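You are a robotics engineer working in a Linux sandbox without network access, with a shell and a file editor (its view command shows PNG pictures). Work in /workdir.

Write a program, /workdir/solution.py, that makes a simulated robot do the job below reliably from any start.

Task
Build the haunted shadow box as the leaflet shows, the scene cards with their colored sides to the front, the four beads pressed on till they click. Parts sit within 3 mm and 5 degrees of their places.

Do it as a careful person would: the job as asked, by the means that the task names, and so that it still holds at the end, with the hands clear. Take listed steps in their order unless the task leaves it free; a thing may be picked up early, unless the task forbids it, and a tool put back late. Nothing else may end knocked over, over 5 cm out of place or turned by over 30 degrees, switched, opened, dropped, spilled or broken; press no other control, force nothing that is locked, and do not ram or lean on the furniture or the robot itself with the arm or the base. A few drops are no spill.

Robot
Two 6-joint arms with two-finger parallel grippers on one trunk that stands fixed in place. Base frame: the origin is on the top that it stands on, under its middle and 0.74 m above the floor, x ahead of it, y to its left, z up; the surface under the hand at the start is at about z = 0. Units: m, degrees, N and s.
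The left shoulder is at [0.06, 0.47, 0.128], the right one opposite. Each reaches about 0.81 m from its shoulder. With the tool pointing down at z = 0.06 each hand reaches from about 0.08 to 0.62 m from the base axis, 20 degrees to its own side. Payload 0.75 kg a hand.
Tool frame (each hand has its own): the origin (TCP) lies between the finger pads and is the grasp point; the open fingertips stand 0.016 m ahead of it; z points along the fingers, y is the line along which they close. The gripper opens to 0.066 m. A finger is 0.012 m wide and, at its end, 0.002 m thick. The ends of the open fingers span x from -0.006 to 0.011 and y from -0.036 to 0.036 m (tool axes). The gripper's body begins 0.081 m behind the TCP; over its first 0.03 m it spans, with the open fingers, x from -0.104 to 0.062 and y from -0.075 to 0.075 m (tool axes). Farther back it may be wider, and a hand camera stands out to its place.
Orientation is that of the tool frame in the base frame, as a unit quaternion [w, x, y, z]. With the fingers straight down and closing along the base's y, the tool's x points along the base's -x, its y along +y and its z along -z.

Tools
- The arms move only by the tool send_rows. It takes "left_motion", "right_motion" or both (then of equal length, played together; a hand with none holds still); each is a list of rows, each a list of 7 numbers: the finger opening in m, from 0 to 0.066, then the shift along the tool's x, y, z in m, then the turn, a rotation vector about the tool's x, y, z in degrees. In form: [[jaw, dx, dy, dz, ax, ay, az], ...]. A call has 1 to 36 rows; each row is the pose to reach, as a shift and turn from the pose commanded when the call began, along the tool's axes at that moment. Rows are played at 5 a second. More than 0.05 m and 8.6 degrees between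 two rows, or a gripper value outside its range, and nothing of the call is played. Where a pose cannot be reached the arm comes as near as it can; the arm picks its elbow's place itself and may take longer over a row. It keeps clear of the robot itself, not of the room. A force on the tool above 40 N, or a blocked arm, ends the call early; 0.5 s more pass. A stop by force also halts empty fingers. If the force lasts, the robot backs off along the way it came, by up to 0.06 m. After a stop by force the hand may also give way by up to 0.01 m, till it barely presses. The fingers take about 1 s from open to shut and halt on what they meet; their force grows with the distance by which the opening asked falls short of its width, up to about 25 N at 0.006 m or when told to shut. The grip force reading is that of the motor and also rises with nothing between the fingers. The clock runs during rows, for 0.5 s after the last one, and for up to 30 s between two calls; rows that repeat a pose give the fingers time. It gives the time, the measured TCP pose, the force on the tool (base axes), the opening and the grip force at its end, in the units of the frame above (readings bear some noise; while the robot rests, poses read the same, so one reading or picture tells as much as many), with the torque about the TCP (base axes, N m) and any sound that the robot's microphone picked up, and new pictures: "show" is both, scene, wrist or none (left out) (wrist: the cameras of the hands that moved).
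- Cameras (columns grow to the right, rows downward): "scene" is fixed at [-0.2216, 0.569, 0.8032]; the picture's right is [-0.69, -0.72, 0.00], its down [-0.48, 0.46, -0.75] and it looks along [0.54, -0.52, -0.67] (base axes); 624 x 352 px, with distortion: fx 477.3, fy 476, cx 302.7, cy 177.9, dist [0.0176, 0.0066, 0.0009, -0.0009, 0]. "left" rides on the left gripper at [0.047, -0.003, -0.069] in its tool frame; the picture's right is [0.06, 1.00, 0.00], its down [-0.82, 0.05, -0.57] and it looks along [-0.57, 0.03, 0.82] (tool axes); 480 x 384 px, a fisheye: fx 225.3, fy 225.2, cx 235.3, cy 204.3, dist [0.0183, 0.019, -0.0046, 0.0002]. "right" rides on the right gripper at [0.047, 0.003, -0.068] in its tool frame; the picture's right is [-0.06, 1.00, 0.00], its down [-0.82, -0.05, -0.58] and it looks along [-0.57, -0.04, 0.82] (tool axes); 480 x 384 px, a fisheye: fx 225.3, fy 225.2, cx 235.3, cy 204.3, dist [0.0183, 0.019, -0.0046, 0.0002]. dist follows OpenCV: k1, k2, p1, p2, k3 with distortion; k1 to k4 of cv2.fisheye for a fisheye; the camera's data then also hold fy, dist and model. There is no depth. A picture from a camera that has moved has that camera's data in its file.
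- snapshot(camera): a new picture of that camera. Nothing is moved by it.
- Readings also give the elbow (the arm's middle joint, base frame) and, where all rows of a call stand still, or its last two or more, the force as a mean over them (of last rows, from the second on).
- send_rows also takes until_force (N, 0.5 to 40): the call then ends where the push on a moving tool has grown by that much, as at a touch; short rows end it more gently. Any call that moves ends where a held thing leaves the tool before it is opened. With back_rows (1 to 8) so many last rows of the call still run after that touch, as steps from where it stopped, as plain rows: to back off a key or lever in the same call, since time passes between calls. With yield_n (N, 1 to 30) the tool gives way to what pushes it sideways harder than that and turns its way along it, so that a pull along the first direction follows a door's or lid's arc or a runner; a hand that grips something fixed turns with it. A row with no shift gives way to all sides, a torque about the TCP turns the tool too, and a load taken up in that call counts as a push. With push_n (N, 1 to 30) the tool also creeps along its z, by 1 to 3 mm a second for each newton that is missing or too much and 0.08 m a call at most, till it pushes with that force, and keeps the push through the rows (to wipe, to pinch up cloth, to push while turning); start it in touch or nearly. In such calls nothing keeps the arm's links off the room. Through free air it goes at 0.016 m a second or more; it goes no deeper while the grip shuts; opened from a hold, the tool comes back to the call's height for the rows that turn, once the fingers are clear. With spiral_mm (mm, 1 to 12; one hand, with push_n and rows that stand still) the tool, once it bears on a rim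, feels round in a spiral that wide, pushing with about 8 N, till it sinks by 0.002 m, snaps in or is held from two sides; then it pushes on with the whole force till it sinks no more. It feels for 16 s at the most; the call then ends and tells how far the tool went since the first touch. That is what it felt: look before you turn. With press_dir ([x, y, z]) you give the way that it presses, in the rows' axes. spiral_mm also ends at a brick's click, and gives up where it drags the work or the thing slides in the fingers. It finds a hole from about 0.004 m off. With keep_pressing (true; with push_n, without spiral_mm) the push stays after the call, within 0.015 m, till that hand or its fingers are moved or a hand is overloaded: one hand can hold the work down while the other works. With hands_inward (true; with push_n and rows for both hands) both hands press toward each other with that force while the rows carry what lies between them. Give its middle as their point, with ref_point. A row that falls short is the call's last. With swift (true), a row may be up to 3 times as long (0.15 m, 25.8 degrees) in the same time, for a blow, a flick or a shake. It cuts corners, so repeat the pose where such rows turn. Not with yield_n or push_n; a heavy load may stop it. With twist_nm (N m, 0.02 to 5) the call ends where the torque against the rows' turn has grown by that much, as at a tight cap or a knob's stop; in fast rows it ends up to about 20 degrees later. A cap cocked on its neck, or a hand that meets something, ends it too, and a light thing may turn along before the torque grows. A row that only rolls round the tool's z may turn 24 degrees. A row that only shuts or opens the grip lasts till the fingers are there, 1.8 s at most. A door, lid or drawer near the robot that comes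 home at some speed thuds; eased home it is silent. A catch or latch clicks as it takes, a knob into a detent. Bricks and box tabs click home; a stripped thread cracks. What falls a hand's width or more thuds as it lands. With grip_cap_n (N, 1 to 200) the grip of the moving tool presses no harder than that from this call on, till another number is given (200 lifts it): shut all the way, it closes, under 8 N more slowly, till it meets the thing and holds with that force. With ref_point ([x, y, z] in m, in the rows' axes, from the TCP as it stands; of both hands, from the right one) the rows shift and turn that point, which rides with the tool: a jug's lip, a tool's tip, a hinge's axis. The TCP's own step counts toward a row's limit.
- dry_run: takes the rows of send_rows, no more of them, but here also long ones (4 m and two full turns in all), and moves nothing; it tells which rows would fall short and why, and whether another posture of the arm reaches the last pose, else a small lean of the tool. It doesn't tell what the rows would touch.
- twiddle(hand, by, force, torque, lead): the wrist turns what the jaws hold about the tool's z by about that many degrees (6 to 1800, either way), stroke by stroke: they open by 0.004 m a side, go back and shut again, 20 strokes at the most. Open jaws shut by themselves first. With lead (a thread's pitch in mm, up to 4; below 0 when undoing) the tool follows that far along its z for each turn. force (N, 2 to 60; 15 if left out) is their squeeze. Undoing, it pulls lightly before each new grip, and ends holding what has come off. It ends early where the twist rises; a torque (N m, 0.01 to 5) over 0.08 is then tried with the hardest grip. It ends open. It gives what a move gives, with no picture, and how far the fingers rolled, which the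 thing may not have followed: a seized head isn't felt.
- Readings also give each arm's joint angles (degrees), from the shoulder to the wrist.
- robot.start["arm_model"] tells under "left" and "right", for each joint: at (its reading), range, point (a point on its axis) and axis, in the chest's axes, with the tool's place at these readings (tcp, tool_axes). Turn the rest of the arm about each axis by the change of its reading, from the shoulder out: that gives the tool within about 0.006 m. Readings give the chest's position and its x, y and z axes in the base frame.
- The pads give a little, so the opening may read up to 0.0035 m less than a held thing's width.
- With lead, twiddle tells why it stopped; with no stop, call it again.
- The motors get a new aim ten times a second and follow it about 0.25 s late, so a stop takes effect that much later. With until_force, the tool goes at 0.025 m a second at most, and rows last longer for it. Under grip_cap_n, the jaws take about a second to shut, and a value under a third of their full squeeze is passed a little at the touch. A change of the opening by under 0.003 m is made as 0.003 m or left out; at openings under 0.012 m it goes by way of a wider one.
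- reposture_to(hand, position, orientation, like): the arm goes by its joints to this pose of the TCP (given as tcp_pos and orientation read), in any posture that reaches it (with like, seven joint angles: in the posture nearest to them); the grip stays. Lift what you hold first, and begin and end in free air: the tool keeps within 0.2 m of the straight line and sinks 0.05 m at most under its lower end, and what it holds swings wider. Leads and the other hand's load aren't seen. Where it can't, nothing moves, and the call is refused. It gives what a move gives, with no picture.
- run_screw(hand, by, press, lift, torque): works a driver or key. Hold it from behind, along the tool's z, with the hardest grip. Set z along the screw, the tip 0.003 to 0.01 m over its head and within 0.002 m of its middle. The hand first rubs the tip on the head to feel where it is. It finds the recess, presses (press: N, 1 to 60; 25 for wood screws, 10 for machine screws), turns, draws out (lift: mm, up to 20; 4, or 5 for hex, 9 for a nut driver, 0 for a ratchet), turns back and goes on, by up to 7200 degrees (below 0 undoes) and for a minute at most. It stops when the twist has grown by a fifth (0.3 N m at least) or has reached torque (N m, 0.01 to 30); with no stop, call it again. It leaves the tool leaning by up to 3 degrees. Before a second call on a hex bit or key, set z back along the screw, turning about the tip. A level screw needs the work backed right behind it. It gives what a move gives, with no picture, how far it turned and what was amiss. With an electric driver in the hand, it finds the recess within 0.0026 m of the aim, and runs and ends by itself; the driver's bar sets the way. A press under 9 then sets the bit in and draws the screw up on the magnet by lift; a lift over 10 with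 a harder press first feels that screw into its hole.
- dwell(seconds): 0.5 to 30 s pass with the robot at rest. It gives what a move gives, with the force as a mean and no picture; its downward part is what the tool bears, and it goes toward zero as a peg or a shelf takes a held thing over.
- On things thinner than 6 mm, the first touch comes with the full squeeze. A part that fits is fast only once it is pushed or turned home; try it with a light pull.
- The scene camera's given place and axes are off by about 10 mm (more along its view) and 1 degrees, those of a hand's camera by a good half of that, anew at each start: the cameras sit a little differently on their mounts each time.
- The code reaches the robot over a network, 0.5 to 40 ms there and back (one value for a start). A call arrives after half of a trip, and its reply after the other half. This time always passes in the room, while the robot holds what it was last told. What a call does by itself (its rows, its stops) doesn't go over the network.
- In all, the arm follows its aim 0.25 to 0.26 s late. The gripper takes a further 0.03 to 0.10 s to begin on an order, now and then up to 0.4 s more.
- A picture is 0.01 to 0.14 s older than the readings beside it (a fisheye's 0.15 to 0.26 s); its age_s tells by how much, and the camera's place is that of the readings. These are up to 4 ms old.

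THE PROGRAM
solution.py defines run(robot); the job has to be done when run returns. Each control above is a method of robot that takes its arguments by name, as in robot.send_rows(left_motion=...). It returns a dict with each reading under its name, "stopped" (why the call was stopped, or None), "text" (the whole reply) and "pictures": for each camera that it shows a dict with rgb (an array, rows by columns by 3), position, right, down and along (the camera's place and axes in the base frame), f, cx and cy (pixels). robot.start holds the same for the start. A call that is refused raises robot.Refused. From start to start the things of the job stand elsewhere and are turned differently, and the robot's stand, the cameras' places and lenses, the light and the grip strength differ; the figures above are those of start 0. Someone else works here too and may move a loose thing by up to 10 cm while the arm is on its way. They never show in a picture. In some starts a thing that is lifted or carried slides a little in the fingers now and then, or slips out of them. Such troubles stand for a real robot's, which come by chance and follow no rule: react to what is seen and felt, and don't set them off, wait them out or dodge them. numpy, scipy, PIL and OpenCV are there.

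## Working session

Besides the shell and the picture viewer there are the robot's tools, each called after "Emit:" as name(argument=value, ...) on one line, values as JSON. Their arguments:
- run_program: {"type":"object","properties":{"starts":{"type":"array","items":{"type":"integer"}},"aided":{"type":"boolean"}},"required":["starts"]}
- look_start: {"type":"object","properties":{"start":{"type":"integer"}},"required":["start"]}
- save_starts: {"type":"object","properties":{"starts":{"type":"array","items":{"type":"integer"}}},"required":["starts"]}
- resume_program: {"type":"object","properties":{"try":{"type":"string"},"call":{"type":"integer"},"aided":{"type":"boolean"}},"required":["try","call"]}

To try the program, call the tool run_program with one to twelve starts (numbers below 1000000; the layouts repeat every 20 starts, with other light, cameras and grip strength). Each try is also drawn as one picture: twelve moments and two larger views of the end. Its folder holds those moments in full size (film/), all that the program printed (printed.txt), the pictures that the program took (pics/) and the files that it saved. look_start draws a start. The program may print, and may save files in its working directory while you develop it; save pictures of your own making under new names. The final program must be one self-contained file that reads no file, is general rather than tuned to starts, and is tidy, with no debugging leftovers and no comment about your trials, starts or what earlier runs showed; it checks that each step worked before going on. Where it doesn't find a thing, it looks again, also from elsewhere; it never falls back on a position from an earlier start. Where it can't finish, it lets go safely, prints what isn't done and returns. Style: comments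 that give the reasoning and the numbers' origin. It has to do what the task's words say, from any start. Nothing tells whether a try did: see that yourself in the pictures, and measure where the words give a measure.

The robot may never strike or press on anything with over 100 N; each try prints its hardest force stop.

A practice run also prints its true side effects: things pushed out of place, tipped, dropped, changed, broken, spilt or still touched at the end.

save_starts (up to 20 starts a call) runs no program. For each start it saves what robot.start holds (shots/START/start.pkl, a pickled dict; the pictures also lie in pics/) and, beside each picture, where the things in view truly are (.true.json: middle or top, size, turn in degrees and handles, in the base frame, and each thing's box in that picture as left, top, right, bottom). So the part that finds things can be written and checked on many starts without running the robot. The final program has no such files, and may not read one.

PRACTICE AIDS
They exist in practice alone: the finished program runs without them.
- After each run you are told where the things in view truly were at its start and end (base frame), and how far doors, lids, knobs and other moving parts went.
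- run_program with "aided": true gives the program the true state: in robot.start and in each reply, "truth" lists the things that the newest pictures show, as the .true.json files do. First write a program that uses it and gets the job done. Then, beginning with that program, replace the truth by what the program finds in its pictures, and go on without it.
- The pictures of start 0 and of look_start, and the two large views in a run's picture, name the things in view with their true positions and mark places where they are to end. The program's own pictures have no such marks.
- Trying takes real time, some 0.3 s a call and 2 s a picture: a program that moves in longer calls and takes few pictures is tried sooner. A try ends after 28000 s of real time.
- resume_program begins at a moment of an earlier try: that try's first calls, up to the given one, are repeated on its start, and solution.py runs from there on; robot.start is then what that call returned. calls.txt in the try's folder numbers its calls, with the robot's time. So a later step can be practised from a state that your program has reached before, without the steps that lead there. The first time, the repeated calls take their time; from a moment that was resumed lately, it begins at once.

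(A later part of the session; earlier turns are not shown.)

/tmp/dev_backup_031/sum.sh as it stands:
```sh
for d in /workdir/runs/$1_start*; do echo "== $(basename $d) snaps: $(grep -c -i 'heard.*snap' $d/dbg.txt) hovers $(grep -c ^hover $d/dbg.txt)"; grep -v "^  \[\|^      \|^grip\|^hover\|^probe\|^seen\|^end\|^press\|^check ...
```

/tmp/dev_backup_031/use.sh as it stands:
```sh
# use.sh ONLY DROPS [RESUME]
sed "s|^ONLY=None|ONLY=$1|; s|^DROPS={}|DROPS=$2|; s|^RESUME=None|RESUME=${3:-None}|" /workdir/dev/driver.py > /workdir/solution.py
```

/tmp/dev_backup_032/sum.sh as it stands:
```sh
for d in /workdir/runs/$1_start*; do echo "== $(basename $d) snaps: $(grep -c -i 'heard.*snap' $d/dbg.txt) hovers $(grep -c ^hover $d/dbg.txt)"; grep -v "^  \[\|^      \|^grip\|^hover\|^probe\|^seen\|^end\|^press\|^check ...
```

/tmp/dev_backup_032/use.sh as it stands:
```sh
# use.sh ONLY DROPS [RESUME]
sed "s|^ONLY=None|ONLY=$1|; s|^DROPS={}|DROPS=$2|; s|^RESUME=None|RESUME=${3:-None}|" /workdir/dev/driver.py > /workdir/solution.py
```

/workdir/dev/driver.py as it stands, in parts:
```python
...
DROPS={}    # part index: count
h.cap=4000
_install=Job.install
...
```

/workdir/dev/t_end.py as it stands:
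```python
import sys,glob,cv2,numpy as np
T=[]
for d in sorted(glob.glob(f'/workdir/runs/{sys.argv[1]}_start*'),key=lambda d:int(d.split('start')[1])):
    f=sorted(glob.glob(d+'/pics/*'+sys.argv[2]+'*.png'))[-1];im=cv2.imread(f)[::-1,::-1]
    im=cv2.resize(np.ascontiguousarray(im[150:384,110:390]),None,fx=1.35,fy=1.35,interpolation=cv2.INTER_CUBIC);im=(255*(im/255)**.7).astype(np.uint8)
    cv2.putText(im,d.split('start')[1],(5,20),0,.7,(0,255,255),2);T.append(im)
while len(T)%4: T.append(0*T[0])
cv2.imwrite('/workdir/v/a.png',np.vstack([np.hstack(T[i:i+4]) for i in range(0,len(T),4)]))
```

Emit:
run_program(starts=[80,81,82,83,84,85,86,87,88,89,90,91])

```text
start 80: the program ran to its end; ended at 1101 s after 628 calls; force stops 0; side effects: none; picture: runs/033_start80/film.png
truly, at the start (base frame, m): shadow box base middle [0.336, -0.047, 0.073], turned -86.0 degrees; grooved wall middle [0.261, 0.33, 0.067], turned -90.0 degrees; grooved wall middle [0.385, 0.33, 0.067], turned -90.0 degrees; white scene card middle [0.371, 0.195, 0.059], turned -90.0 degrees; green scene card middle [0.231, 0.195, 0.059], turned -90.0 degrees; black scene card middle [0.415, 0.195, 0.059], turned -90.0 degrees; purple scene card middle [0.323, 0.195, 0.059], turned -90.0 degrees; blue scene card middle [0.277, 0.195, 0.059], turned -90.0 degrees; battery candle middle [0.365, -0.415, 0.041], turned -82.0 degrees; battery candle middle [0.432, -0.406, 0.041], turned -82.0 degrees; shadow box roof middle [0.372, -0.277, 0.032], turned -82.0 degrees; ghost figure middle [0.283, -0.351, 0.032], turned -82.0 degrees; pumpkin figure middle [0.266, -0.226, 0.03], turned -82.0 degrees; cat figure middle [0.275, -0.288, 0.034], turned -82.0 degrees; bat figure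 middle [0.292, -0.418, 0.027], turned -82.0 degrees; cap bead middle [0.217, -0.242, 0.028], turned 98.0 degrees
truly, at the end (base frame, m): shadow box base middle [0.336, -0.047, 0.073], turned -86.0 degrees; grooved wall middle [0.341, -0.127, 0.07], turned 94.0 degrees; grooved wall middle [0.331, 0.033, 0.07], turned -86.0 degrees; white scene card middle [0.297, -0.05, 0.076], turned -87.0 degrees; green scene card middle [0.317, -0.048, 0.076], turned -86.0 degrees; black scene card middle [0.336, -0.047, 0.076], turned -86.0 degrees; purple scene card middle [0.356, -0.045, 0.076], turned -86.0 degrees; blue scene card middle [0.376, -0.044, 0.076], turned -86.0 degrees; battery candle middle [0.412, -0.011, 0.03], turned 174.0 degrees; battery candle middle [0.416, -0.075, 0.03], turned -46.0 degrees; shadow box roof middle [0.336, -0.046, 0.146], turned -86.0 degrees; ghost figure middle [0.248, -0.001, 0.035], turned -86.0 degrees; pumpkin figure middle [0.251, -0.053, 0.033], turned -86.0 degrees; cat figure middle [0.255, -0.105, 0.037], turned -86.0 degrees; bat figure middle [0.336, -0.046, 0.166], turned -86.0 degrees; cap bead middle [0.391, 0.037, 0.146], turned -145.0 degrees

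start 81: the program ran to its end; ended at 1124 s after 653 calls; force stops 0; side effects: none; picture: runs/033_start81/film.png
truly, at the start (base frame, m): shadow box base middle [0.34, -0.027, 0.073], turned -97.0 degrees; grooved wall middle [0.24, 0.332, 0.067], turned -82.0 degrees; grooved wall middle [0.363, 0.349, 0.067], turned -82.0 degrees; white scene card middle [0.368, 0.214, 0.059], turned -82.0 degrees; green scene card middle [0.229, 0.194, 0.059], turned -82.0 degrees; black scene card middle [0.412, 0.22, 0.059], turned -82.0 degrees; purple scene card middle [0.321, 0.207, 0.059], turned -82.0 degrees; blue scene card middle [0.275, 0.2, 0.059], turned -82.0 degrees; battery candle middle [0.364, -0.426, 0.041], turned -82.0 degrees; battery candle middle [0.431, -0.416, 0.041], turned -82.0 degrees; shadow box roof middle [0.37, -0.287, 0.032], turned -82.0 degrees; ghost figure middle [0.282, -0.362, 0.032], turned -82.0 degrees; pumpkin figure middle [0.264, -0.237, 0.03], turned -82.0 degrees; cat figure middle [0.273, -0.299, 0.034], turned -82.0 degrees; bat figure middle [0.291, -0.429, 0.027], turned -82.0 degrees; cap bead middle [0.215, -0.253, 0.028], turned 98.0 degrees
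truly, at the end (base frame, m): shadow box base middle [0.34, -0.027, 0.073], turned -97.0 degrees; grooved wall middle [0.331, -0.107, 0.07], turned 83.0 degrees; grooved wall middle [0.35, 0.052, 0.07], turned -97.0 degrees; white scene card middle [0.301, -0.023, 0.076], turned -97.0 degrees; green scene card middle [0.321, -0.024, 0.076], turned -97.0 degrees; black scene card middle [0.34, -0.026, 0.076], turned -97.0 degrees; purple scene card middle [0.36, -0.029, 0.076], turned -97.0 degrees; blue scene card middle [0.38, -0.031, 0.076], turned -97.0 degrees; battery candle middle [0.424, -0.005, 0.03], turned -156.0 degrees; battery candle middle [0.416, -0.067, 0.03], turned 24.0 degrees; shadow box roof middle [0.34, -0.028, 0.146], turned -97.0 degrees; ghost figure middle [0.262, 0.034, 0.035], turned -96.0 degrees; pumpkin figure middle [0.256, -0.018, 0.033], turned -96.0 degrees; cat figure middle [0.25, -0.069, 0.037], turned -97.0 degrees; bat figure middle [0.34, -0.028, 0.166], turned -97.0 degrees; cap bead middle [0.409, 0.045, 0.146], turned -16.0 degrees

start 82: the program ran to its end; ended at 969 s after 570 calls; force stops 0; side effects: none; picture: runs/033_start82/film.png
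truly, at the start (base frame, m): shadow box base middle [0.288, -0.036, 0.073], turned -91.0 degrees; grooved wall middle [0.261, 0.345, 0.067], turned -90.0 degrees; grooved wall middle [0.385, 0.345, 0.067], turned -90.0 degrees; white scene card middle [0.371, 0.21, 0.059], turned -90.0 degrees; green scene card middle [0.231, 0.21, 0.059], turned -90.0 degrees; black scene card middle [0.415, 0.21, 0.059], turned -90.0 degrees; purple scene card middle [0.323, 0.21, 0.059], turned -90.0 degrees; blue scene card middle [0.277, 0.21, 0.059], turned -90.0 degrees; battery candle middle [0.335, -0.422, 0.041], turned -91.0 degrees; battery candle middle [0.403, -0.424, 0.041], turned -91.0 degrees; shadow box roof middle [0.364, -0.287, 0.032], turned -91.0 degrees; ghost figure middle [0.265, -0.346, 0.032], turned -91.0 degrees; pumpkin figure middle [0.268, -0.22, 0.03], turned -91.0 degrees; cat figure middle [0.266, -0.283, 0.034], turned -91.0 degrees; bat figure middle [0.263, -0.414, 0.027], turned -91.0 degrees; cap bead middle [0.216, -0.227, 0.028], turned 89.0 degrees
truly, at the end (base frame, m): shadow box base middle [0.289, -0.036, 0.073], turned -91.0 degrees; grooved wall middle [0.288, -0.116, 0.07], turned 89.0 degrees; grooved wall middle [0.29, 0.044, 0.07], turned -91.0 degrees; white scene card middle [0.249, -0.035, 0.076], turned -91.0 degrees; green scene card middle [0.269, -0.035, 0.076], turned -91.0 degrees; black scene card middle [0.289, -0.036, 0.076], turned -91.0 degrees; purple scene card middle [0.309, -0.036, 0.076], turned -91.0 degrees; blue scene card middle [0.328, -0.036, 0.076], turned -91.0 degrees; battery candle middle [0.369, -0.005, 0.03], turned 168.0 degrees; battery candle middle [0.366, -0.069, 0.03], turned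 -61.0 degrees; shadow box roof middle [0.289, -0.036, 0.146], turned -91.0 degrees; ghost figure middle [0.204, 0.016, 0.035], turned -91.0 degrees; pumpkin figure middle [0.204, -0.035, 0.033], turned -91.0 degrees; cat figure middle [0.203, -0.087, 0.037], turned -91.0 degrees; bat figure middle [0.289, -0.036, 0.166], turned -91.0 degrees; cap bead middle [0.35, 0.043, 0.146], turned -50.0 degrees

start 83: the program ran to its end; ended at 1195 s after 687 calls; force stops 0; side effects: none; picture: runs/033_start83/film.png
truly, at the start (base frame, m): shadow box base middle [0.292, -0.031, 0.073], turned -82.0 degrees; grooved wall middle [0.261, 0.33, 0.067], turned -90.0 degrees; grooved wall middle [0.385, 0.33, 0.067], turned -90.0 degrees; white scene card middle [0.371, 0.195, 0.059], turned -90.0 degrees; green scene card middle [0.231, 0.195, 0.059], turned -90.0 degrees; black scene card middle [0.415, 0.195, 0.059], turned -90.0 degrees; purple scene card middle [0.323, 0.195, 0.059], turned -90.0 degrees; blue scene card middle [0.277, 0.195, 0.059], turned -90.0 degrees; battery candle middle [0.336, -0.4, 0.041], turned -93.0 degrees; battery candle middle [0.404, -0.403, 0.041], turned -93.0 degrees; shadow box roof middle [0.369, -0.265, 0.032], turned -93.0 degrees; ghost figure middle [0.268, -0.322, 0.032], turned -93.0 degrees; pumpkin figure middle [0.274, -0.196, 0.03], turned -93.0 degrees; cat figure middle [0.271, -0.258, 0.034], turned -93.0 degrees; bat figure middle [0.265, -0.389, 0.027], turned -93.0 degrees; cap bead middle [0.223, -0.202, 0.028], turned 87.0 degrees
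truly, at the end (base frame, m): shadow box base middle [0.292, -0.031, 0.073], turned -82.0 degrees; grooved wall middle [0.303, -0.111, 0.07], turned 98.0 degrees; grooved wall middle [0.281, 0.048, 0.07], turned -83.0 degrees; white scene card middle [0.252, -0.036, 0.076], turned -82.0 degrees; green scene card middle [0.272, -0.034, 0.076], turned -82.0 degrees; black scene card middle [0.291, -0.032, 0.076], turned -82.0 degrees; blue scene card middle [0.331, -0.026, 0.076], turned -82.0 degrees; battery candle middle [0.365, 0.01, 0.03], turned 177.0 degrees; battery candle middle [0.374, -0.053, 0.03], turned -59.0 degrees; shadow box roof middle [0.292, -0.032, 0.146], turned -82.0 degrees; ghost figure middle [0.201, 0.009, 0.035], turned -83.0 degrees; pumpkin figure middle [0.208, -0.043, 0.033], turned -82.0 degrees; cat figure middle [0.215, -0.095, 0.037], turned -82.0 degrees; bat figure middle [0.292, -0.032, 0.166], turned -82.0 degrees; cap bead middle [0.34, 0.056, 0.146], turned -1.0 degrees; cap bead middle [0.362, -0.103, 0.146], turned -143.0 degrees

start 84: the program ran to its end; ended at 963 s after 569 calls; force stops 0; side effects: none; picture: runs/033_start84/film.png
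truly, at the start (base frame, m): shadow box base middle [0.382, -0.024, 0.073], turned -79.0 degrees; grooved wall middle [0.312, 0.343, 0.067], turned -91.0 degrees; grooved wall middle [0.436, 0.341, 0.067], turned -91.0 degrees; white scene card middle [0.42, 0.206, 0.059], turned -91.0 degrees; green scene card middle [0.28, 0.208, 0.059], turned -91.0 degrees; black scene card middle [0.464, 0.205, 0.059], turned -91.0 degrees; purple scene card middle [0.372, 0.207, 0.059], turned -91.0 degrees; blue scene card middle [0.326, 0.208, 0.059], turned -91.0 degrees; battery candle middle [0.409, -0.398, 0.041], turned -86.0 degrees; battery candle middle [0.477, -0.394, 0.041], turned -86.0 degrees; shadow box roof middle [0.426, -0.261, 0.032], turned -86.0 degrees; ghost figure middle [0.332, -0.328, 0.032], turned -86.0 degrees; pumpkin figure middle [0.324, -0.202, 0.03], turned -86.0 degrees; cat figure middle [0.328, -0.265, 0.034], turned -86.0 degrees; bat figure middle [0.337, -0.396, 0.027], turned -86.0 degrees; cap bead middle [0.274, -0.214, 0.028], turned 94.0 degrees
truly, at the end (base frame, m): shadow box base middle [0.382, -0.024, 0.073], turned -79.0 degrees; grooved wall middle [0.398, -0.102, 0.07], turned 101.0 degrees; grooved wall middle [0.367, 0.055, 0.07], turned -79.0 degrees; white scene card middle [0.343, -0.031, 0.076], turned -79.0 degrees; green scene card middle [0.362, -0.028, 0.076], turned -79.0 degrees; black scene card middle [0.382, -0.024, 0.076], turned -79.0 degrees; purple scene card middle [0.401, -0.02, 0.076], turned -79.0 degrees; blue scene card middle [0.422, -0.016, 0.076], turned -79.0 degrees; battery candle middle [0.454, 0.022, 0.03], turned 61.0 degrees; battery candle middle [0.467, -0.041, 0.03], turned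 170.0 degrees; shadow box roof middle [0.383, -0.023, 0.146], turned -79.0 degrees; ghost figure middle [0.289, 0.011, 0.035], turned -79.0 degrees; pumpkin figure middle [0.299, -0.04, 0.033], turned -78.0 degrees; cat figure middle [0.309, -0.091, 0.037], turned -79.0 degrees; bat figure middle [0.383, -0.023, 0.166], turned -79.0 degrees; cap bead middle [0.426, 0.066, 0.146], turned -138.0 degrees

start 85: the program ran to its end; ended at 1108 s after 639 calls; force stops 0; side effects: none; picture: runs/033_start85/film.png
truly, at the start (base frame, m): shadow box base middle [0.293, -0.034, 0.073], turned -89.0 degrees; grooved wall middle [0.261, 0.33, 0.067], turned -90.0 degrees; grooved wall middle [0.385, 0.33, 0.067], turned -90.0 degrees; white scene card middle [0.371, 0.195, 0.059], turned -90.0 degrees; green scene card middle [0.231, 0.195, 0.059], turned -90.0 degrees; black scene card middle [0.415, 0.195, 0.059], turned -90.0 degrees; purple scene card middle [0.323, 0.195, 0.059], turned -90.0 degrees; blue scene card middle [0.277, 0.195, 0.059], turned -90.0 degrees; battery candle middle [0.319, -0.422, 0.041], turned -98.0 degrees; battery candle middle [0.387, -0.432, 0.041], turned -98.0 degrees; shadow box roof middle [0.365, -0.291, 0.032], turned -98.0 degrees; ghost figure middle [0.259, -0.338, 0.032], turned -98.0 degrees; pumpkin figure middle [0.278, -0.213, 0.03], turned -98.0 degrees; cat figure middle [0.268, -0.275, 0.034], turned -98.0 degrees; bat figure middle [0.249, -0.405, 0.027], turned -98.0 degrees; cap bead middle [0.226, -0.214, 0.028], turned 82.0 degrees
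truly, at the end (base frame, m): shadow box base middle [0.293, -0.034, 0.073], turned -89.0 degrees; grooved wall middle [0.294, -0.114, 0.07], turned 91.0 degrees; grooved wall middle [0.292, 0.046, 0.07], turned -89.0 degrees; white scene card middle [0.253, -0.034, 0.076], turned -89.0 degrees; green scene card middle [0.273, -0.035, 0.076], turned -89.0 degrees; black scene card middle [0.294, -0.035, 0.076], turned -89.0 degrees; purple scene card middle [0.313, -0.034, 0.076], turned -89.0 degrees; blue scene card middle [0.334, -0.034, 0.076], turned -89.0 degrees; battery candle middle [0.372, -0.002, 0.03], turned -180.0 degrees; battery candle middle [0.372, -0.066, 0.03], turned 12.0 degrees; shadow box roof middle [0.294, -0.035, 0.146], turned -89.0 degrees; ghost figure middle [0.207, 0.016, 0.035], turned -90.0 degrees; pumpkin figure middle [0.208, -0.036, 0.033], turned -89.0 degrees; cat figure middle [0.209, -0.087, 0.037], turned -90.0 degrees; bat figure middle [0.294, -0.035, 0.166], turned -89.0 degrees; cap bead middle [0.352, 0.047, 0.146], turned -29.0 degrees

start 86: the program ran to its end; ended at 1126 s after 648 calls; force stops 0; side effects: none; picture: runs/033_start86/film.png
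truly, at the start (base frame, m): shadow box base middle [0.296, -0.038, 0.073], turned -94.0 degrees; grooved wall middle [0.277, 0.334, 0.067], turned -96.0 degrees; grooved wall middle [0.4, 0.321, 0.067], turned -96.0 degrees; white scene card middle [0.371, 0.188, 0.059], turned -96.0 degrees; green scene card middle [0.232, 0.203, 0.059], turned -96.0 degrees; black scene card middle [0.415, 0.183, 0.059], turned -96.0 degrees; purple scene card middle [0.324, 0.193, 0.059], turned -96.0 degrees; blue scene card middle [0.278, 0.198, 0.059], turned -96.0 degrees; battery candle middle [0.356, -0.4, 0.041], turned -89.0 degrees; battery candle middle [0.424, -0.399, 0.041], turned -89.0 degrees; shadow box roof middle [0.38, -0.263, 0.032], turned -89.0 degrees; ghost figure middle [0.283, -0.327, 0.032], turned -89.0 degrees; pumpkin figure middle [0.28, -0.2, 0.03], turned -89.0 degrees; cat figure middle [0.282, -0.263, 0.034], turned -89.0 degrees; bat figure middle [0.284, -0.394, 0.027], turned -89.0 degrees; cap bead middle [0.23, -0.21, 0.028], turned 91.0 degrees
truly, at the end (base frame, m): shadow box base middle [0.296, -0.038, 0.073], turned -94.0 degrees; grooved wall middle [0.291, -0.118, 0.07], turned 86.0 degrees; grooved wall middle [0.302, 0.042, 0.07], turned -94.0 degrees; white scene card middle [0.257, -0.034, 0.076], turned -94.0 degrees; green scene card middle [0.276, -0.037, 0.076], turned -94.0 degrees; black scene card middle [0.296, -0.038, 0.076], turned -94.0 degrees; blue scene card middle [0.336, -0.041, 0.076], turned -94.0 degrees; battery candle middle [0.378, -0.012, 0.03], turned -134.0 degrees; battery candle middle [0.371, -0.077, 0.03], turned -65.0 degrees; shadow box roof middle [0.296, -0.037, 0.146], turned -94.0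 degrees; ghost figure middle [0.215, 0.02, 0.035], turned -94.0 degrees; pumpkin figure middle [0.211, -0.032, 0.033], turned -94.0 degrees; cat figure middle [0.207, -0.084, 0.037], turned -94.0 degrees; bat figure middle [0.296, -0.037, 0.166], turned -94.0 degrees; cap bead middle [0.362, 0.038, 0.146], turned 7.0 degrees; cap bead middle [0.35, -0.122, 0.146], turned -34.0 degrees

start 87: the program ran to its end; ended at 1092 s after 639 calls; force stops 0; side effects: none; picture: runs/033_start87/film.png
truly, at the start (base frame, m): shadow box base middle [0.289, -0.033, 0.073], turned -87.0 degrees; grooved wall middle [0.276, 0.337, 0.067], turned -97.0 degrees; grooved wall middle [0.399, 0.323, 0.067], turned -97.0 degrees; white scene card middle [0.37, 0.19, 0.059], turned -97.0 degrees; green scene card middle [0.231, 0.206, 0.059], turned -97.0 degrees; black scene card middle [0.414, 0.185, 0.059], turned -97.0 degrees; purple scene card middle [0.322, 0.196, 0.059], turned -97.0 degrees; blue scene card middle [0.277, 0.201, 0.059], turned -97.0 degrees; battery candle middle [0.351, -0.407, 0.041], turned -87.0 degrees; battery candle middle [0.419, -0.403, 0.041], turned -87.0 degrees; shadow box roof middle [0.369, -0.27, 0.032], turned -87.0 degrees; ghost figure middle [0.274, -0.337, 0.032], turned -87.0 degrees; pumpkin figure middle [0.267, -0.211, 0.03], turned -87.0 degrees; cat figure middle [0.271, -0.274, 0.034], turned -87.0 degrees; bat figure middle [0.279, -0.404, 0.027], turned -87.0 degrees; cap bead middle [0.216, -0.223, 0.028], turned 93.0 degrees
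truly, at the end (base frame, m): shadow box base middle [0.289, -0.033, 0.073], turned -87.0 degrees; grooved wall middle [0.293, -0.113, 0.07], turned 93.0 degrees; grooved wall middle [0.285, 0.047, 0.07], turned -87.0 degrees; white scene card middle [0.249, -0.035, 0.076], turned -87.0 degrees; green scene card middle [0.269, -0.034, 0.076], turned -87.0 degrees; black scene card middle [0.288, -0.032, 0.076], turned -87.0 degrees; blue scene card middle [0.329, -0.03, 0.076], turned -87.0 degrees; battery candle middle [0.367, 0.005, 0.03], turned 173.0 degrees; battery candle middle [0.369, -0.062, 0.03], turned -57.0 degrees; shadow box roof middle [0.289, -0.032, 0.146], turned -87.0 degrees; ghost figure middle [0.202, 0.014, 0.035], turned -88.0 degrees; pumpkin figure middle [0.204, -0.037, 0.033], turned -87.0 degrees; cat figure middle [0.207, -0.089, 0.037], turned -87.0 degrees; bat figure middle [0.289, -0.032, 0.166], turned -87.0 degrees; cap bead middle [0.345, 0.05, 0.146], turned -167.0 degrees; cap bead middle [0.353, -0.11, 0.146], turned -92.0 degrees

start 88: the program ran to its end; ended at 1126 s after 653 calls; force stops 0; side effects: none; picture: runs/033_start88/film.png
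truly, at the start (base frame, m): shadow box base middle [0.329, -0.036, 0.073], turned -84.0 degrees; grooved wall middle [0.261, 0.33, 0.067], turned -90.0 degrees; grooved wall middle [0.385, 0.33, 0.067], turned -90.0 degrees; white scene card middle [0.371, 0.195, 0.059], turned -90.0 degrees; green scene card middle [0.231, 0.195, 0.059], turned -90.0 degrees; black scene card middle [0.415, 0.195, 0.059], turned -90.0 degrees; purple scene card middle [0.323, 0.195, 0.059], turned -90.0 degrees; blue scene card middle [0.277, 0.195, 0.059], turned -90.0 degrees; battery candle middle [0.333, -0.413, 0.041], turned -94.0 degrees; battery candle middle [0.401, -0.418, 0.041], turned -94.0 degrees; shadow box roof middle [0.369, -0.279, 0.032], turned -94.0 degrees; ghost figure middle [0.267, -0.333, 0.032], turned -94.0 degrees; pumpkin figure middle [0.276, -0.207, 0.03], turned -94.0 degrees; cat figure middle [0.271, -0.27, 0.034], turned -94.0 degrees; bat figure middle [0.262, -0.401, 0.027], turned -94.0 degrees; cap bead middle [0.224, -0.213, 0.028], turned 86.0 degrees
truly, at the end (base frame, m): shadow box base middle [0.329, -0.036, 0.073], turned -84.0 degrees; grooved wall middle [0.338, -0.116, 0.07], turned 96.0 degrees; grooved wall middle [0.321, 0.044, 0.07], turned -84.0 degrees; white scene card middle [0.289, -0.041, 0.076], turned -84.0 degrees; green scene card middle [0.31, -0.038, 0.076], turned -84.0 degrees; black scene card middle [0.329, -0.035, 0.076], turned -84.0 degrees; purple scene card middle [0.349, -0.033, 0.076], turned -84.0 degrees; blue scene card middle [0.369, -0.031, 0.076], turned -84.0 degrees; battery candle middle [0.405, 0.005, 0.03], turned 175.0 degrees; battery candle middle [0.411, -0.059, 0.03], turned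 -54.0 degrees; shadow box roof middle [0.328, -0.037, 0.146], turned -84.0 degrees; ghost figure middle [0.239, 0.006, 0.035], turned -84.0 degrees; pumpkin figure middle [0.244, -0.045, 0.033], turned -83.0 degrees; cat figure middle [0.25, -0.097, 0.037], turned -83.0 degrees; bat figure middle [0.328, -0.036, 0.166], turned -84.0 degrees; cap bead middle [0.38, 0.05, 0.146], turned -164.0 degrees

start 89: the program ran to its end; ended at 1084 s after 637 calls; force stops 0; side effects: none; picture: runs/033_start89/film.png
truly, at the start (base frame, m): shadow box base middle [0.353, -0.037, 0.073], turned -90.0 degrees; grooved wall middle [0.268, 0.34, 0.067], turned -93.0 degrees; grooved wall middle [0.392, 0.333, 0.067], turned -93.0 degrees; white scene card middle [0.371, 0.199, 0.059], turned -93.0 degrees; green scene card middle [0.231, 0.206, 0.059], turned -93.0 degrees; black scene card middle [0.415, 0.197, 0.059], turned -93.0 degrees; purple scene card middle [0.323, 0.202, 0.059], turned -93.0 degrees; blue scene card middle [0.277, 0.204, 0.059], turned -93.0 degrees; battery candle middle [0.34, -0.42, 0.041], turned -96.0 degrees; battery candle middle [0.408, -0.426, 0.041], turned -96.0 degrees; shadow box roof middle [0.379, -0.287, 0.032], turned -96.0 degrees; ghost figure middle [0.276, -0.338, 0.032], turned -96.0 degrees; pumpkin figure middle [0.288, -0.213, 0.03], turned -96.0 degrees; cat figure middle [0.282, -0.275, 0.034], turned -96.0 degrees; bat figure middle [0.269, -0.406, 0.027], turned -96.0 degrees; cap bead middle [0.236, -0.217, 0.028], turned 84.0 degrees
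truly, at the end (base frame, m): shadow box base middle [0.353, -0.037, 0.073], turned -90.0 degrees; grooved wall middle [0.353, -0.117, 0.07], turned 90.0 degrees; grooved wall middle [0.353, 0.043, 0.07], turned -90.0 degrees; white scene card middle [0.313, -0.036, 0.076], turned -90.0 degrees; green scene card middle [0.333, -0.037, 0.076], turned -90.0 degrees; black scene card middle [0.353, -0.037, 0.076], turned -90.0 degrees; purple scene card middle [0.373, -0.036, 0.076], turned -90.0 degrees; blue scene card middle [0.393, -0.036, 0.076], turned -90.0 degrees; battery candle middle [0.431, -0.005, 0.03], turned 60.0 degrees; battery candle middle [0.431, -0.068, 0.03], turned 30.0 degrees; shadow box roof middle [0.352, -0.036, 0.146], turned -90.0 degrees; ghost figure middle [0.268, 0.015, 0.035], turned -90.0 degrees; pumpkin figure middle [0.268, -0.037, 0.033], turned -90.0 degrees; cat figure middle [0.268, -0.089, 0.037], turned -89.0 degrees; bat figure middle [0.352, -0.036, 0.166], turned -90.0 degrees; cap bead middle [0.413, 0.043, 0.146], turned -170.0 degrees

start 90: the program ran to its end; ended at 1163 s after 671 calls; force stops 0; side effects: none; picture: runs/033_start90/film.png
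truly, at the start (base frame, m): shadow box base middle [0.332, -0.037, 0.073], turned -79.0 degrees; grooved wall middle [0.262, 0.343, 0.067], turned -92.0 degrees; grooved wall middle [0.386, 0.339, 0.067], turned -92.0 degrees; white scene card middle [0.368, 0.204, 0.059], turned -92.0 degrees; green scene card middle [0.228, 0.209, 0.059], turned -92.0 degrees; black scene card middle [0.412, 0.203, 0.059], turned -92.0 degrees; purple scene card middle [0.32, 0.206, 0.059], turned -92.0 degrees; blue scene card middle [0.274, 0.207, 0.059], turned -92.0 degrees; battery candle middle [0.355, -0.427, 0.041], turned -88.0 degrees; battery candle middle [0.423, -0.424, 0.041], turned -88.0 degrees; shadow box roof middle [0.376, -0.29, 0.032], turned -88.0 degrees; ghost figure middle [0.28, -0.354, 0.032], turned -88.0 degrees; pumpkin figure middle [0.276, -0.228, 0.03], turned -88.0 degrees; cat figure middle [0.278, -0.291, 0.034], turned -88.0 degrees; bat figure middle [0.282, -0.422, 0.027], turned -88.0 degrees; cap bead middle [0.225, -0.239, 0.028], turned 92.0 degrees
truly, at the end (base frame, m): shadow box base middle [0.332, -0.037, 0.073], turned -79.0 degrees; grooved wall middle [0.348, -0.115, 0.07], turned 101.0 degrees; grooved wall middle [0.316, 0.042, 0.07], turned -79.0 degrees; white scene card middle [0.293, -0.044, 0.076], turned -79.0 degrees; green scene card middle [0.312, -0.041, 0.076], turned -79.0 degrees; black scene card middle [0.332, -0.036, 0.076], turned -79.0 degrees; purple scene card middle [0.351, -0.032, 0.076], turned -78.0 degrees; blue scene card middle [0.371, -0.029, 0.076], turned -79.0 degrees; battery candle middle [0.404, 0.009, 0.03], turned 81.0 degrees; battery candle middle [0.415, -0.053, 0.03], turned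 -39.0 degrees; shadow box roof middle [0.332, -0.036, 0.146], turned -79.0 degrees; ghost figure middle [0.239, -0.003, 0.035], turned -79.0 degrees; pumpkin figure middle [0.249, -0.053, 0.033], turned -78.0 degrees; cat figure middle [0.259, -0.104, 0.037], turned -79.0 degrees; bat figure middle [0.332, -0.036, 0.166], turned -79.0 degrees; cap bead middle [0.375, 0.054, 0.146], turned -179.0 degrees

start 91: the program ran to its end; ended at 1101 s after 639 calls; force stops 0; side effects: none; picture: runs/033_start91/film.png
truly, at the start (base frame, m): shadow box base middle [0.315, -0.038, 0.073], turned -81.0 degrees; grooved wall middle [0.271, 0.334, 0.067], turned -96.0 degrees; grooved wall middle [0.394, 0.322, 0.067], turned -96.0 degrees; white scene card middle [0.367, 0.189, 0.059], turned -96.0 degrees; green scene card middle [0.228, 0.203, 0.059], turned -96.0 degrees; black scene card middle [0.411, 0.185, 0.059], turned -96.0 degrees; purple scene card middle [0.32, 0.194, 0.059], turned -96.0 degrees; blue scene card middle [0.274, 0.198, 0.059], turned -96.0 degrees; battery candle middle [0.333, -0.43, 0.041], turned -99.0 degrees; battery candle middle [0.4, -0.441, 0.041], turned -99.0 degrees; shadow box roof middle [0.379, -0.3, 0.032], turned -99.0 degrees; ghost figure middle [0.273, -0.345, 0.032], turned -99.0 degrees; pumpkin figure middle [0.293, -0.22, 0.03], turned -99.0 degrees; cat figure middle [0.283, -0.283, 0.034], turned -99.0 degrees; bat figure middle [0.263, -0.412, 0.027], turned -99.0 degrees; cap bead middle [0.241, -0.221, 0.028], turned 81.0 degrees
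truly, at the end (base frame, m): shadow box base middle [0.315, -0.038, 0.073], turned -81.0 degrees; grooved wall middle [0.327, -0.117, 0.07], turned 99.0 degrees; grooved wall middle [0.303, 0.042, 0.07], turned -81.0 degrees; white scene card middle [0.276, -0.043, 0.076], turned -81.0 degrees; green scene card middle [0.295, -0.041, 0.076], turned -81.0 degrees; black scene card middle [0.315, -0.037, 0.076], turned -81.0 degrees; purple scene card middle [0.335, -0.034, 0.076], turned -81.0 degrees; blue scene card middle [0.354, -0.031, 0.076], turned -81.0 degrees; battery candle middle [0.389, 0.005, 0.03], turned 178.0 degrees; battery candle middle [0.398, -0.059, 0.03], turned -42.0 degrees; shadow box roof middle [0.315, -0.037, 0.146], turned -81.0 degrees; ghost figure middle [0.224, 0.001, 0.035], turned -81.0 degrees; pumpkin figure middle [0.231, -0.05, 0.033], turned -81.0 degrees; cat figure middle [0.239, -0.102, 0.037], turned -81.0 degrees; bat figure middle [0.315, -0.038, 0.166], turned -81.0 degrees; cap bead middle [0.362, 0.05, 0.146], turned -2.0 degrees
```

```bash
cd /workdir; python3 dev/build.py; sh dev/sum.sh 033; python3 dev/t_end.py 033 left
```

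```text
built 2419 lines; over 130: []
== 033_start80 snaps: 4 hovers 19
STEP hand_over left [84] pic 30  
STEP hand_over right [478] pic 149  
STEP hand_over left [491] pic 153  
cat: the cat has caught on the way in
STEP hand_over right [555] pic 174  
cat: the cat has slid in the fingers
STEP examine right [561] pic 176  
The shadow box is built.
calls 628 pics 199 time 1100.9 cpu 146.255091462
== 033_start81 snaps: 4 hovers 20
STEP hand_over left [94] pic 30  
white card: the white card has slid in the fingers
STEP hand_over right [490] pic 150  
STEP hand_over left [502] pic 154  
STEP hand_over right [552] pic 171  
STEP hand_over left [569] pic 175  
The shadow box is built.
calls 653 pics 202 time 1123.8 cpu 145.088472964
== 033_start82 snaps: 4 hovers 18
STEP hand_over left [82] pic 29  
STEP hand_over right [456] pic 146  
STEP hand_over left [471] pic 150  
The shadow box is built.
calls 570 pics 184 time 969.1 cpu 135.012734107
== 033_start83 snaps: 4 hovers 19
STEP hand_over left [86] pic 30  
wall: the wall has slid in the fingers
blue card: the blue card has slid in the fingers
green card: the green card has slid in the fingers
STEP hand_over right [462] pic 144  
STEP hand_over left [480] pic 148  
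STEP hand_over right [526] pic 163  
STEP hand_over left [542] pic 167  
[623] send_rows: stopped in row 15 (right hand): the held thing left the tool; the commanded pose is now the measured one | right joints allow a turn 
bat: the right arm stopped in row 15 (right hand): the held thing left the tool; the commanded pose is now the measured one
STEP find bat [625] pic 193  
STEP pick bat [639] pic 198 [] [314. -64. 158.]
STEP hand_over right [646] pic 199  
The shadow box is built.
calls 687 pics 213 time 1194.7 cpu 173.877640059
== 033_start84 snaps: 4 hovers 18
STEP hand_over left [87] pic 30  
The shadow box is built.
calls 569 pics 174 time 962.5 cpu 118.282056209
== 033_start85 snaps: 4 hovers 19
candle: the candle is not where it was
STEP find candle [57] pic 22  
STEP pick candle [70] pic 28 [] [ 352. -424.   41.]
STEP hand_over left [104] pic 38  
STEP hand_over right [511] pic 158  
STEP hand_over left [529] pic 162  
The shadow box is built.
calls 639 pics 198 time 1108.1 cpu 153.393546455
== 033_start86 snaps: 4 hovers 18
STEP hand_over left [90] pic 30  
wall: the wall has slid in the fingers
STEP hand_over right [468] pic 140  
STEP hand_over left [485] pic 144  
STEP hand_over right [532] pic 159  
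STEP hand_over left [545] pic 163  
The shadow box is built.
calls 648 pics 197 time 1126.0 cpu 149.222036003
== 033_start87 snaps: 4 hovers 22
STEP hand_over left [86] pic 30  
bead: the fingers missed the bead
bead: the bead is not where it was
STEP find bead [384] pic 116  
STEP pick bead [397] pic 122 [] [ 252. -336.   28.]
STEP hand_over right [522] pic 155  
STEP hand_over left [536] pic 159  
The shadow box is built.
calls 639 pics 193 time 1092.0 cpu 149.802805008
== 033_start88 snaps: 4 hovers 20
STEP hand_over left [94] pic 30  
STEP hand_over right [510] pic 147  
STEP hand_over left [527] pic 151  
STEP hand_over right [602] pic 175  
STEP hand_over left [614] pic 179  
The shadow box is built.
calls 653 pics 193 time 1126.0 cpu 140.43826639
== 033_start89 snaps: 4 hovers 23
STEP hand_over left [92] pic 29  
STEP hand_over right [500] pic 150  
STEP hand_over left [512] pic 154  
The shadow box is built.
calls 637 pics 196 time 1084.2 cpu 136.049000326
== 033_start90 snaps: 4 hovers 19
STEP hand_over left [85] pic 30  
white card: the base looks different
STEP examine left [289] pic 96  
bead: the fingers missed the bead
bead: the bead is not where it was
STEP find bead [420] pic 131  
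STEP pick bead [432] pic 137 [] [ 218. -389.   28.]
STEP hand_over right [538] pic 163  
STEP hand_over left [552] pic 167  
ghost: the ghost has slid in the fingers
The shadow box is built.
calls 671 pics 205 time 1162.7 cpu 156.197804799
== 033_start91 snaps: 4 hovers 18
STEP hand_over left [88] pic 30  
STEP hand_over right [499] pic 153  
STEP hand_over left [517] pic 157  
STEP hand_over right [590] pic 181  
STEP hand_over left [603] pic 185  
The shadow box is built.
calls 639 pics 199 time 1100.9 cpu 142.171054661
```

View /workdir/v/a.png

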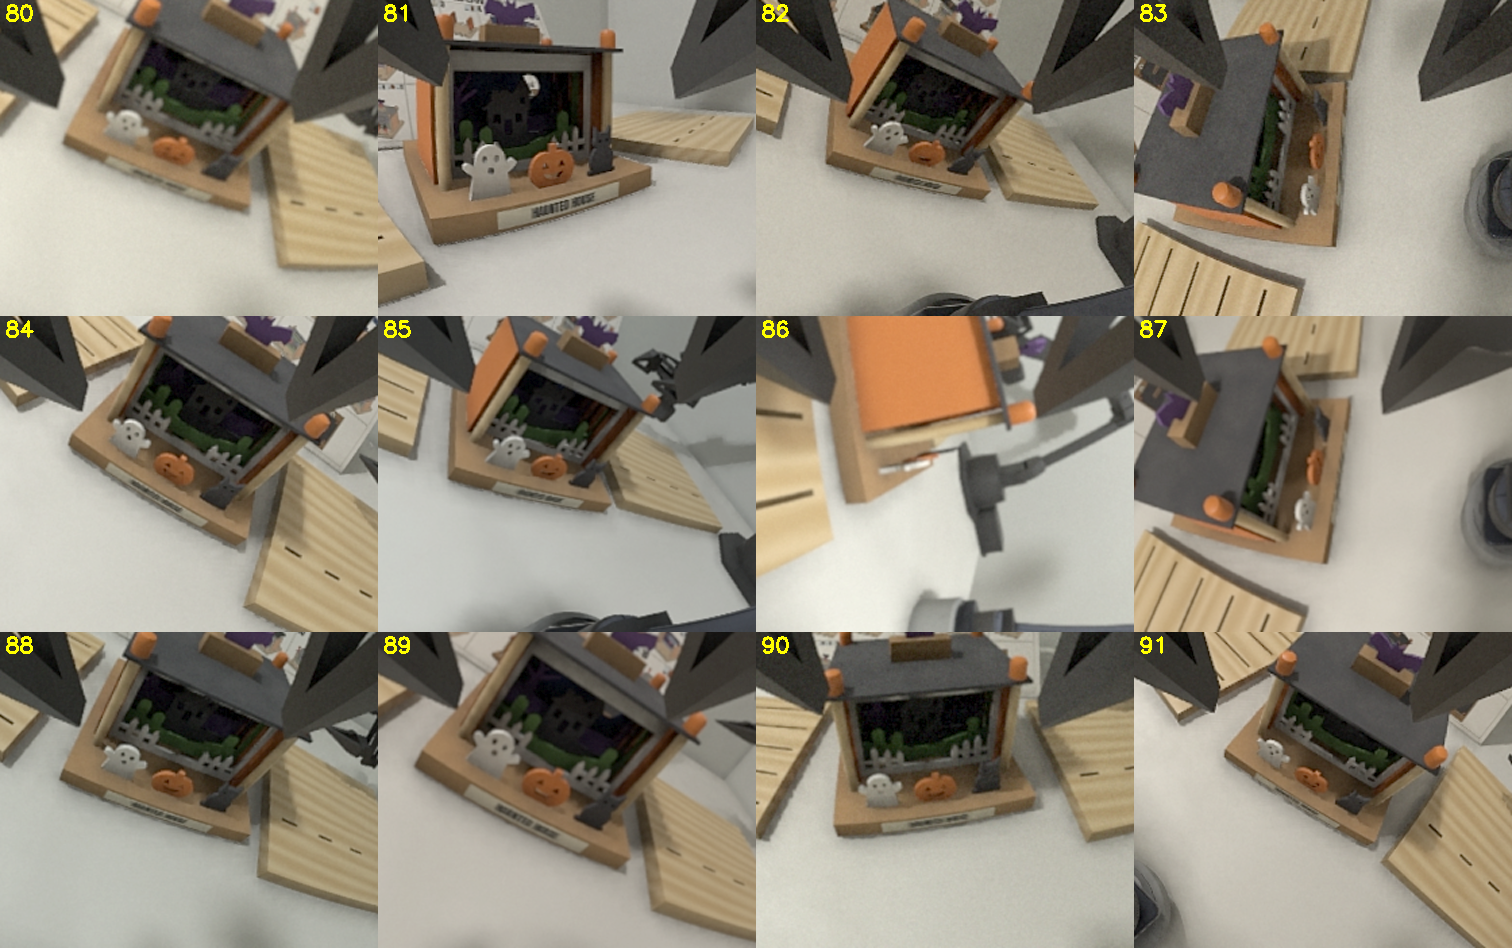

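```bash
cd /workdir; grep -B16 -A3 "looks different" runs/033_start90/dbg.txt | cut -c1-210; echo; grep -B6 -A3 "fingers missed" runs/033_start90/dbg.txt runs/033_start87/dbg.txt -h | cut -c1-170
```

```text
STEP pick white card [273] pic 93  
  [274] t=459.7 left rows 12 at [365.6 255.7 170.6] err [-0.79  0.1   0.25] rot 0.08 F [ 0.3 -1.8  2.2] jaw 66.0 
  [275] fit pics [93] rack:0.98/57 white card:0.88/90
       white card [-0.36 -0.02  0.02 -0.14  0.21  0.02] +- [0.39 0.78 0.24 0.37 0.22 0.13]
  [276] t=461.9 left rows 5 at [371.3 243.5 136.4] err [ 0.41 -0.21 -1.04] rot 0.42 F [ 1.1 -0.1  2.2] jaw 13.8 
  [277] t=463.7 left rows 5 at [370.7 235.2 114.3] err [0.91 0.09 0.25] rot 0.18 F [-0.4 -1.3  2. ] jaw 13.8 
  [278] t=464.6 left rows 1 at [369.4 235.2 114.2] err [-0.41  0.08 -0.08] rot 0.17 F [ 0.3 -0.7  0. ] jaw 13.8 
grip white card 1.8 3.0 32.7
  [280] t=467.7 left rows 6 at [368.7 233.8 135.2] err [-1.52 -0.83 -1.04] rot 0.37 F [-0.8 -0.4 -3.2] jaw 1.8 contact
  [281] t=472.8 right rows 21 at [ 349.9 -361.3  286.9] err [0.89 0.51 2.39] rot 0.4 F [-1.7 -0.2  0.2] jaw 66.0 
  [282] t=477.2 left rows 18 at [283.3 -14.8 266.4] err [-1.42 -0.17 -1.6 ] rot 0.35 F [-1.5  4.7 -0.4] jaw 1.8 
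  [283] t=483.1 right rows 18 at [ 244.9 -273.   189.2] err [0.63 0.09 0.15] rot 0.25 F [ 0.2 -0.6  2.3] jaw 66.0 
  [286] t=489.5 left rows 16 at [351.4 360.7 283.4] err [-0.41 -0.04 -1.3 ] rot 0.19 F [ 1.1 -0.9  1.3] jaw 1.8 
  [287] t=495.5 right rows 25 at [360.4 -64.3 247.7] err [ 0.17  0.95 -0.63] rot 0.11 F [-5.2 -5.2 -3.3] jaw 66.0 
  [288] fit pics [95] base:0.81/208 candle:0.70/20 candle:0.80/20 wall:0.93/76 wall:0.97/76 blue card:0.79/33 purple card:0.84/62 black card:0.73/66 green card:0.78/58
       palm [-0.16  0.47  0.26  0.02 -0.06  0.  ] +- [1.93 1.69 0.57 0.07 0.08 0.2 ]
white card: the base looks different
STEP examine left [289] pic 96  
  [290] t=500.0 left rows 13 at [221.1 121.  310.1] err [1.07 0.98 0.1 ] rot 0.42 F [-1.   5.7 -2.8] jaw 1.8 
  [291] t=505.8 right rows 19 at [230.5  73.2 256.6] err [ 1.79 -0.45  0.69] rot 0.23 F [ 3.7  3.7 -0.2] jaw 66.0 

  [413] fit pics [129] tray:0.89/66 bead:0.85/34 ghost:0.88/50 cat:0.97/36 bat:1.00/15 bead:0.64/28
       palm [-0.22  0.09 -0.53 -0.   -0.11 -0.  ] +- [2.1  1.68 0.58 0.09 0.06 0.21]
       bead [ 0.33 -0.15  0.    0.02  0.12 -0.  ] +- [0.34 0.27 0.2  0.5  0.96 0.7 ]
  [414] t=712.3 right rows 5 at [ 237.  -354.2   64.2] err [-0.61  0.01  0.85] rot 0.09 F [1.4 1.  1.8] jaw 30.0 
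  [415] t=714.1 right rows 5 at [ 230.7 -356.5   40. ] err [-0.84  0.13  0.78] rot 0.29 F [ 1.5 -0.8  0.8] jaw 30.0 
grip bead 0.0 15.6 25.9
bead: the fingers missed the bead
  [418] t=719.4 right rows 9 at [ 243.4 -350.7   97. ] err [-1.01  0.2  -0.1 ] rot 0.03 F [ 0.5  0.1 -2.9] jaw 30.0 contact
STEP pick bead [418] pic 130  
  [419] t=722.8 right rows 6 at [ 247.  -357.6   96.8] err [-0.41  0.75  0.04] rot 0.41 F [3.2 2.2 0.1] jaw 66.0 
--
  [377] fit pics [114] tray:0.94/49 bead:0.71/35 bead:0.83/30 pumpkin:0.97/31 ghost:0.62/53 cat:0.89/36 bat:0.82/49 bead:0.83/35
       palm [-0.33  0.04 -0.69  0.05 -0.07 -0.  ] +- [2.03 1.77 0.16 0.06 0.06 0.21]
       bead [ 0.12 -0.26 -0.01  0.03 -0.03  0.  ] +- [0.3  0.24 0.2  0.49 0.92 0.7 ]
  [378] t=623.3 right rows 4 at [ 226.4 -279.6   65.2] err [ 0.39  0.54 -0.32] rot 0.34 F [-0.2  0.9  0.9] jaw 29.9 
  [379] t=625.0 right rows 5 at [ 226.7 -280.    40.7] err [0.64 0.11 0.19] rot 0.12 F [-0.4  0.1  1.4] jaw 29.9 
grip bead 0.0 15.6 23.6
bead: the fingers missed the bead
  [382] t=630.0 right rows 8 at [ 226.2 -280.8   98.1] err [-0.69 -0.8  -0.84] rot 0.26 F [ 0.3  0.1 -2.7] jaw 30.0 contact
STEP pick bead [382] pic 115  
  [383] t=634.0 right rows 9 at [ 224.4 -279.5  100.1] err [ 0.36 -0.06  0.14] rot 0.12 F [ 1.4  0.2 -0.3] jaw 66.0 
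```

```bash
cd /workdir; cp solution.py /tmp/solution_033.py; rm -rf /tmp/dev_backup_033; cp -r dev /tmp/dev_backup_033; sed -i 's/^h.cap=4000/h.cap=1100/' dev/driver.py; sh dev/use.sh "[2,3,4,5,6,7,8]" "{4:1,5:1,6:1,7:1,8:1}"
```

```text
(no output)
```

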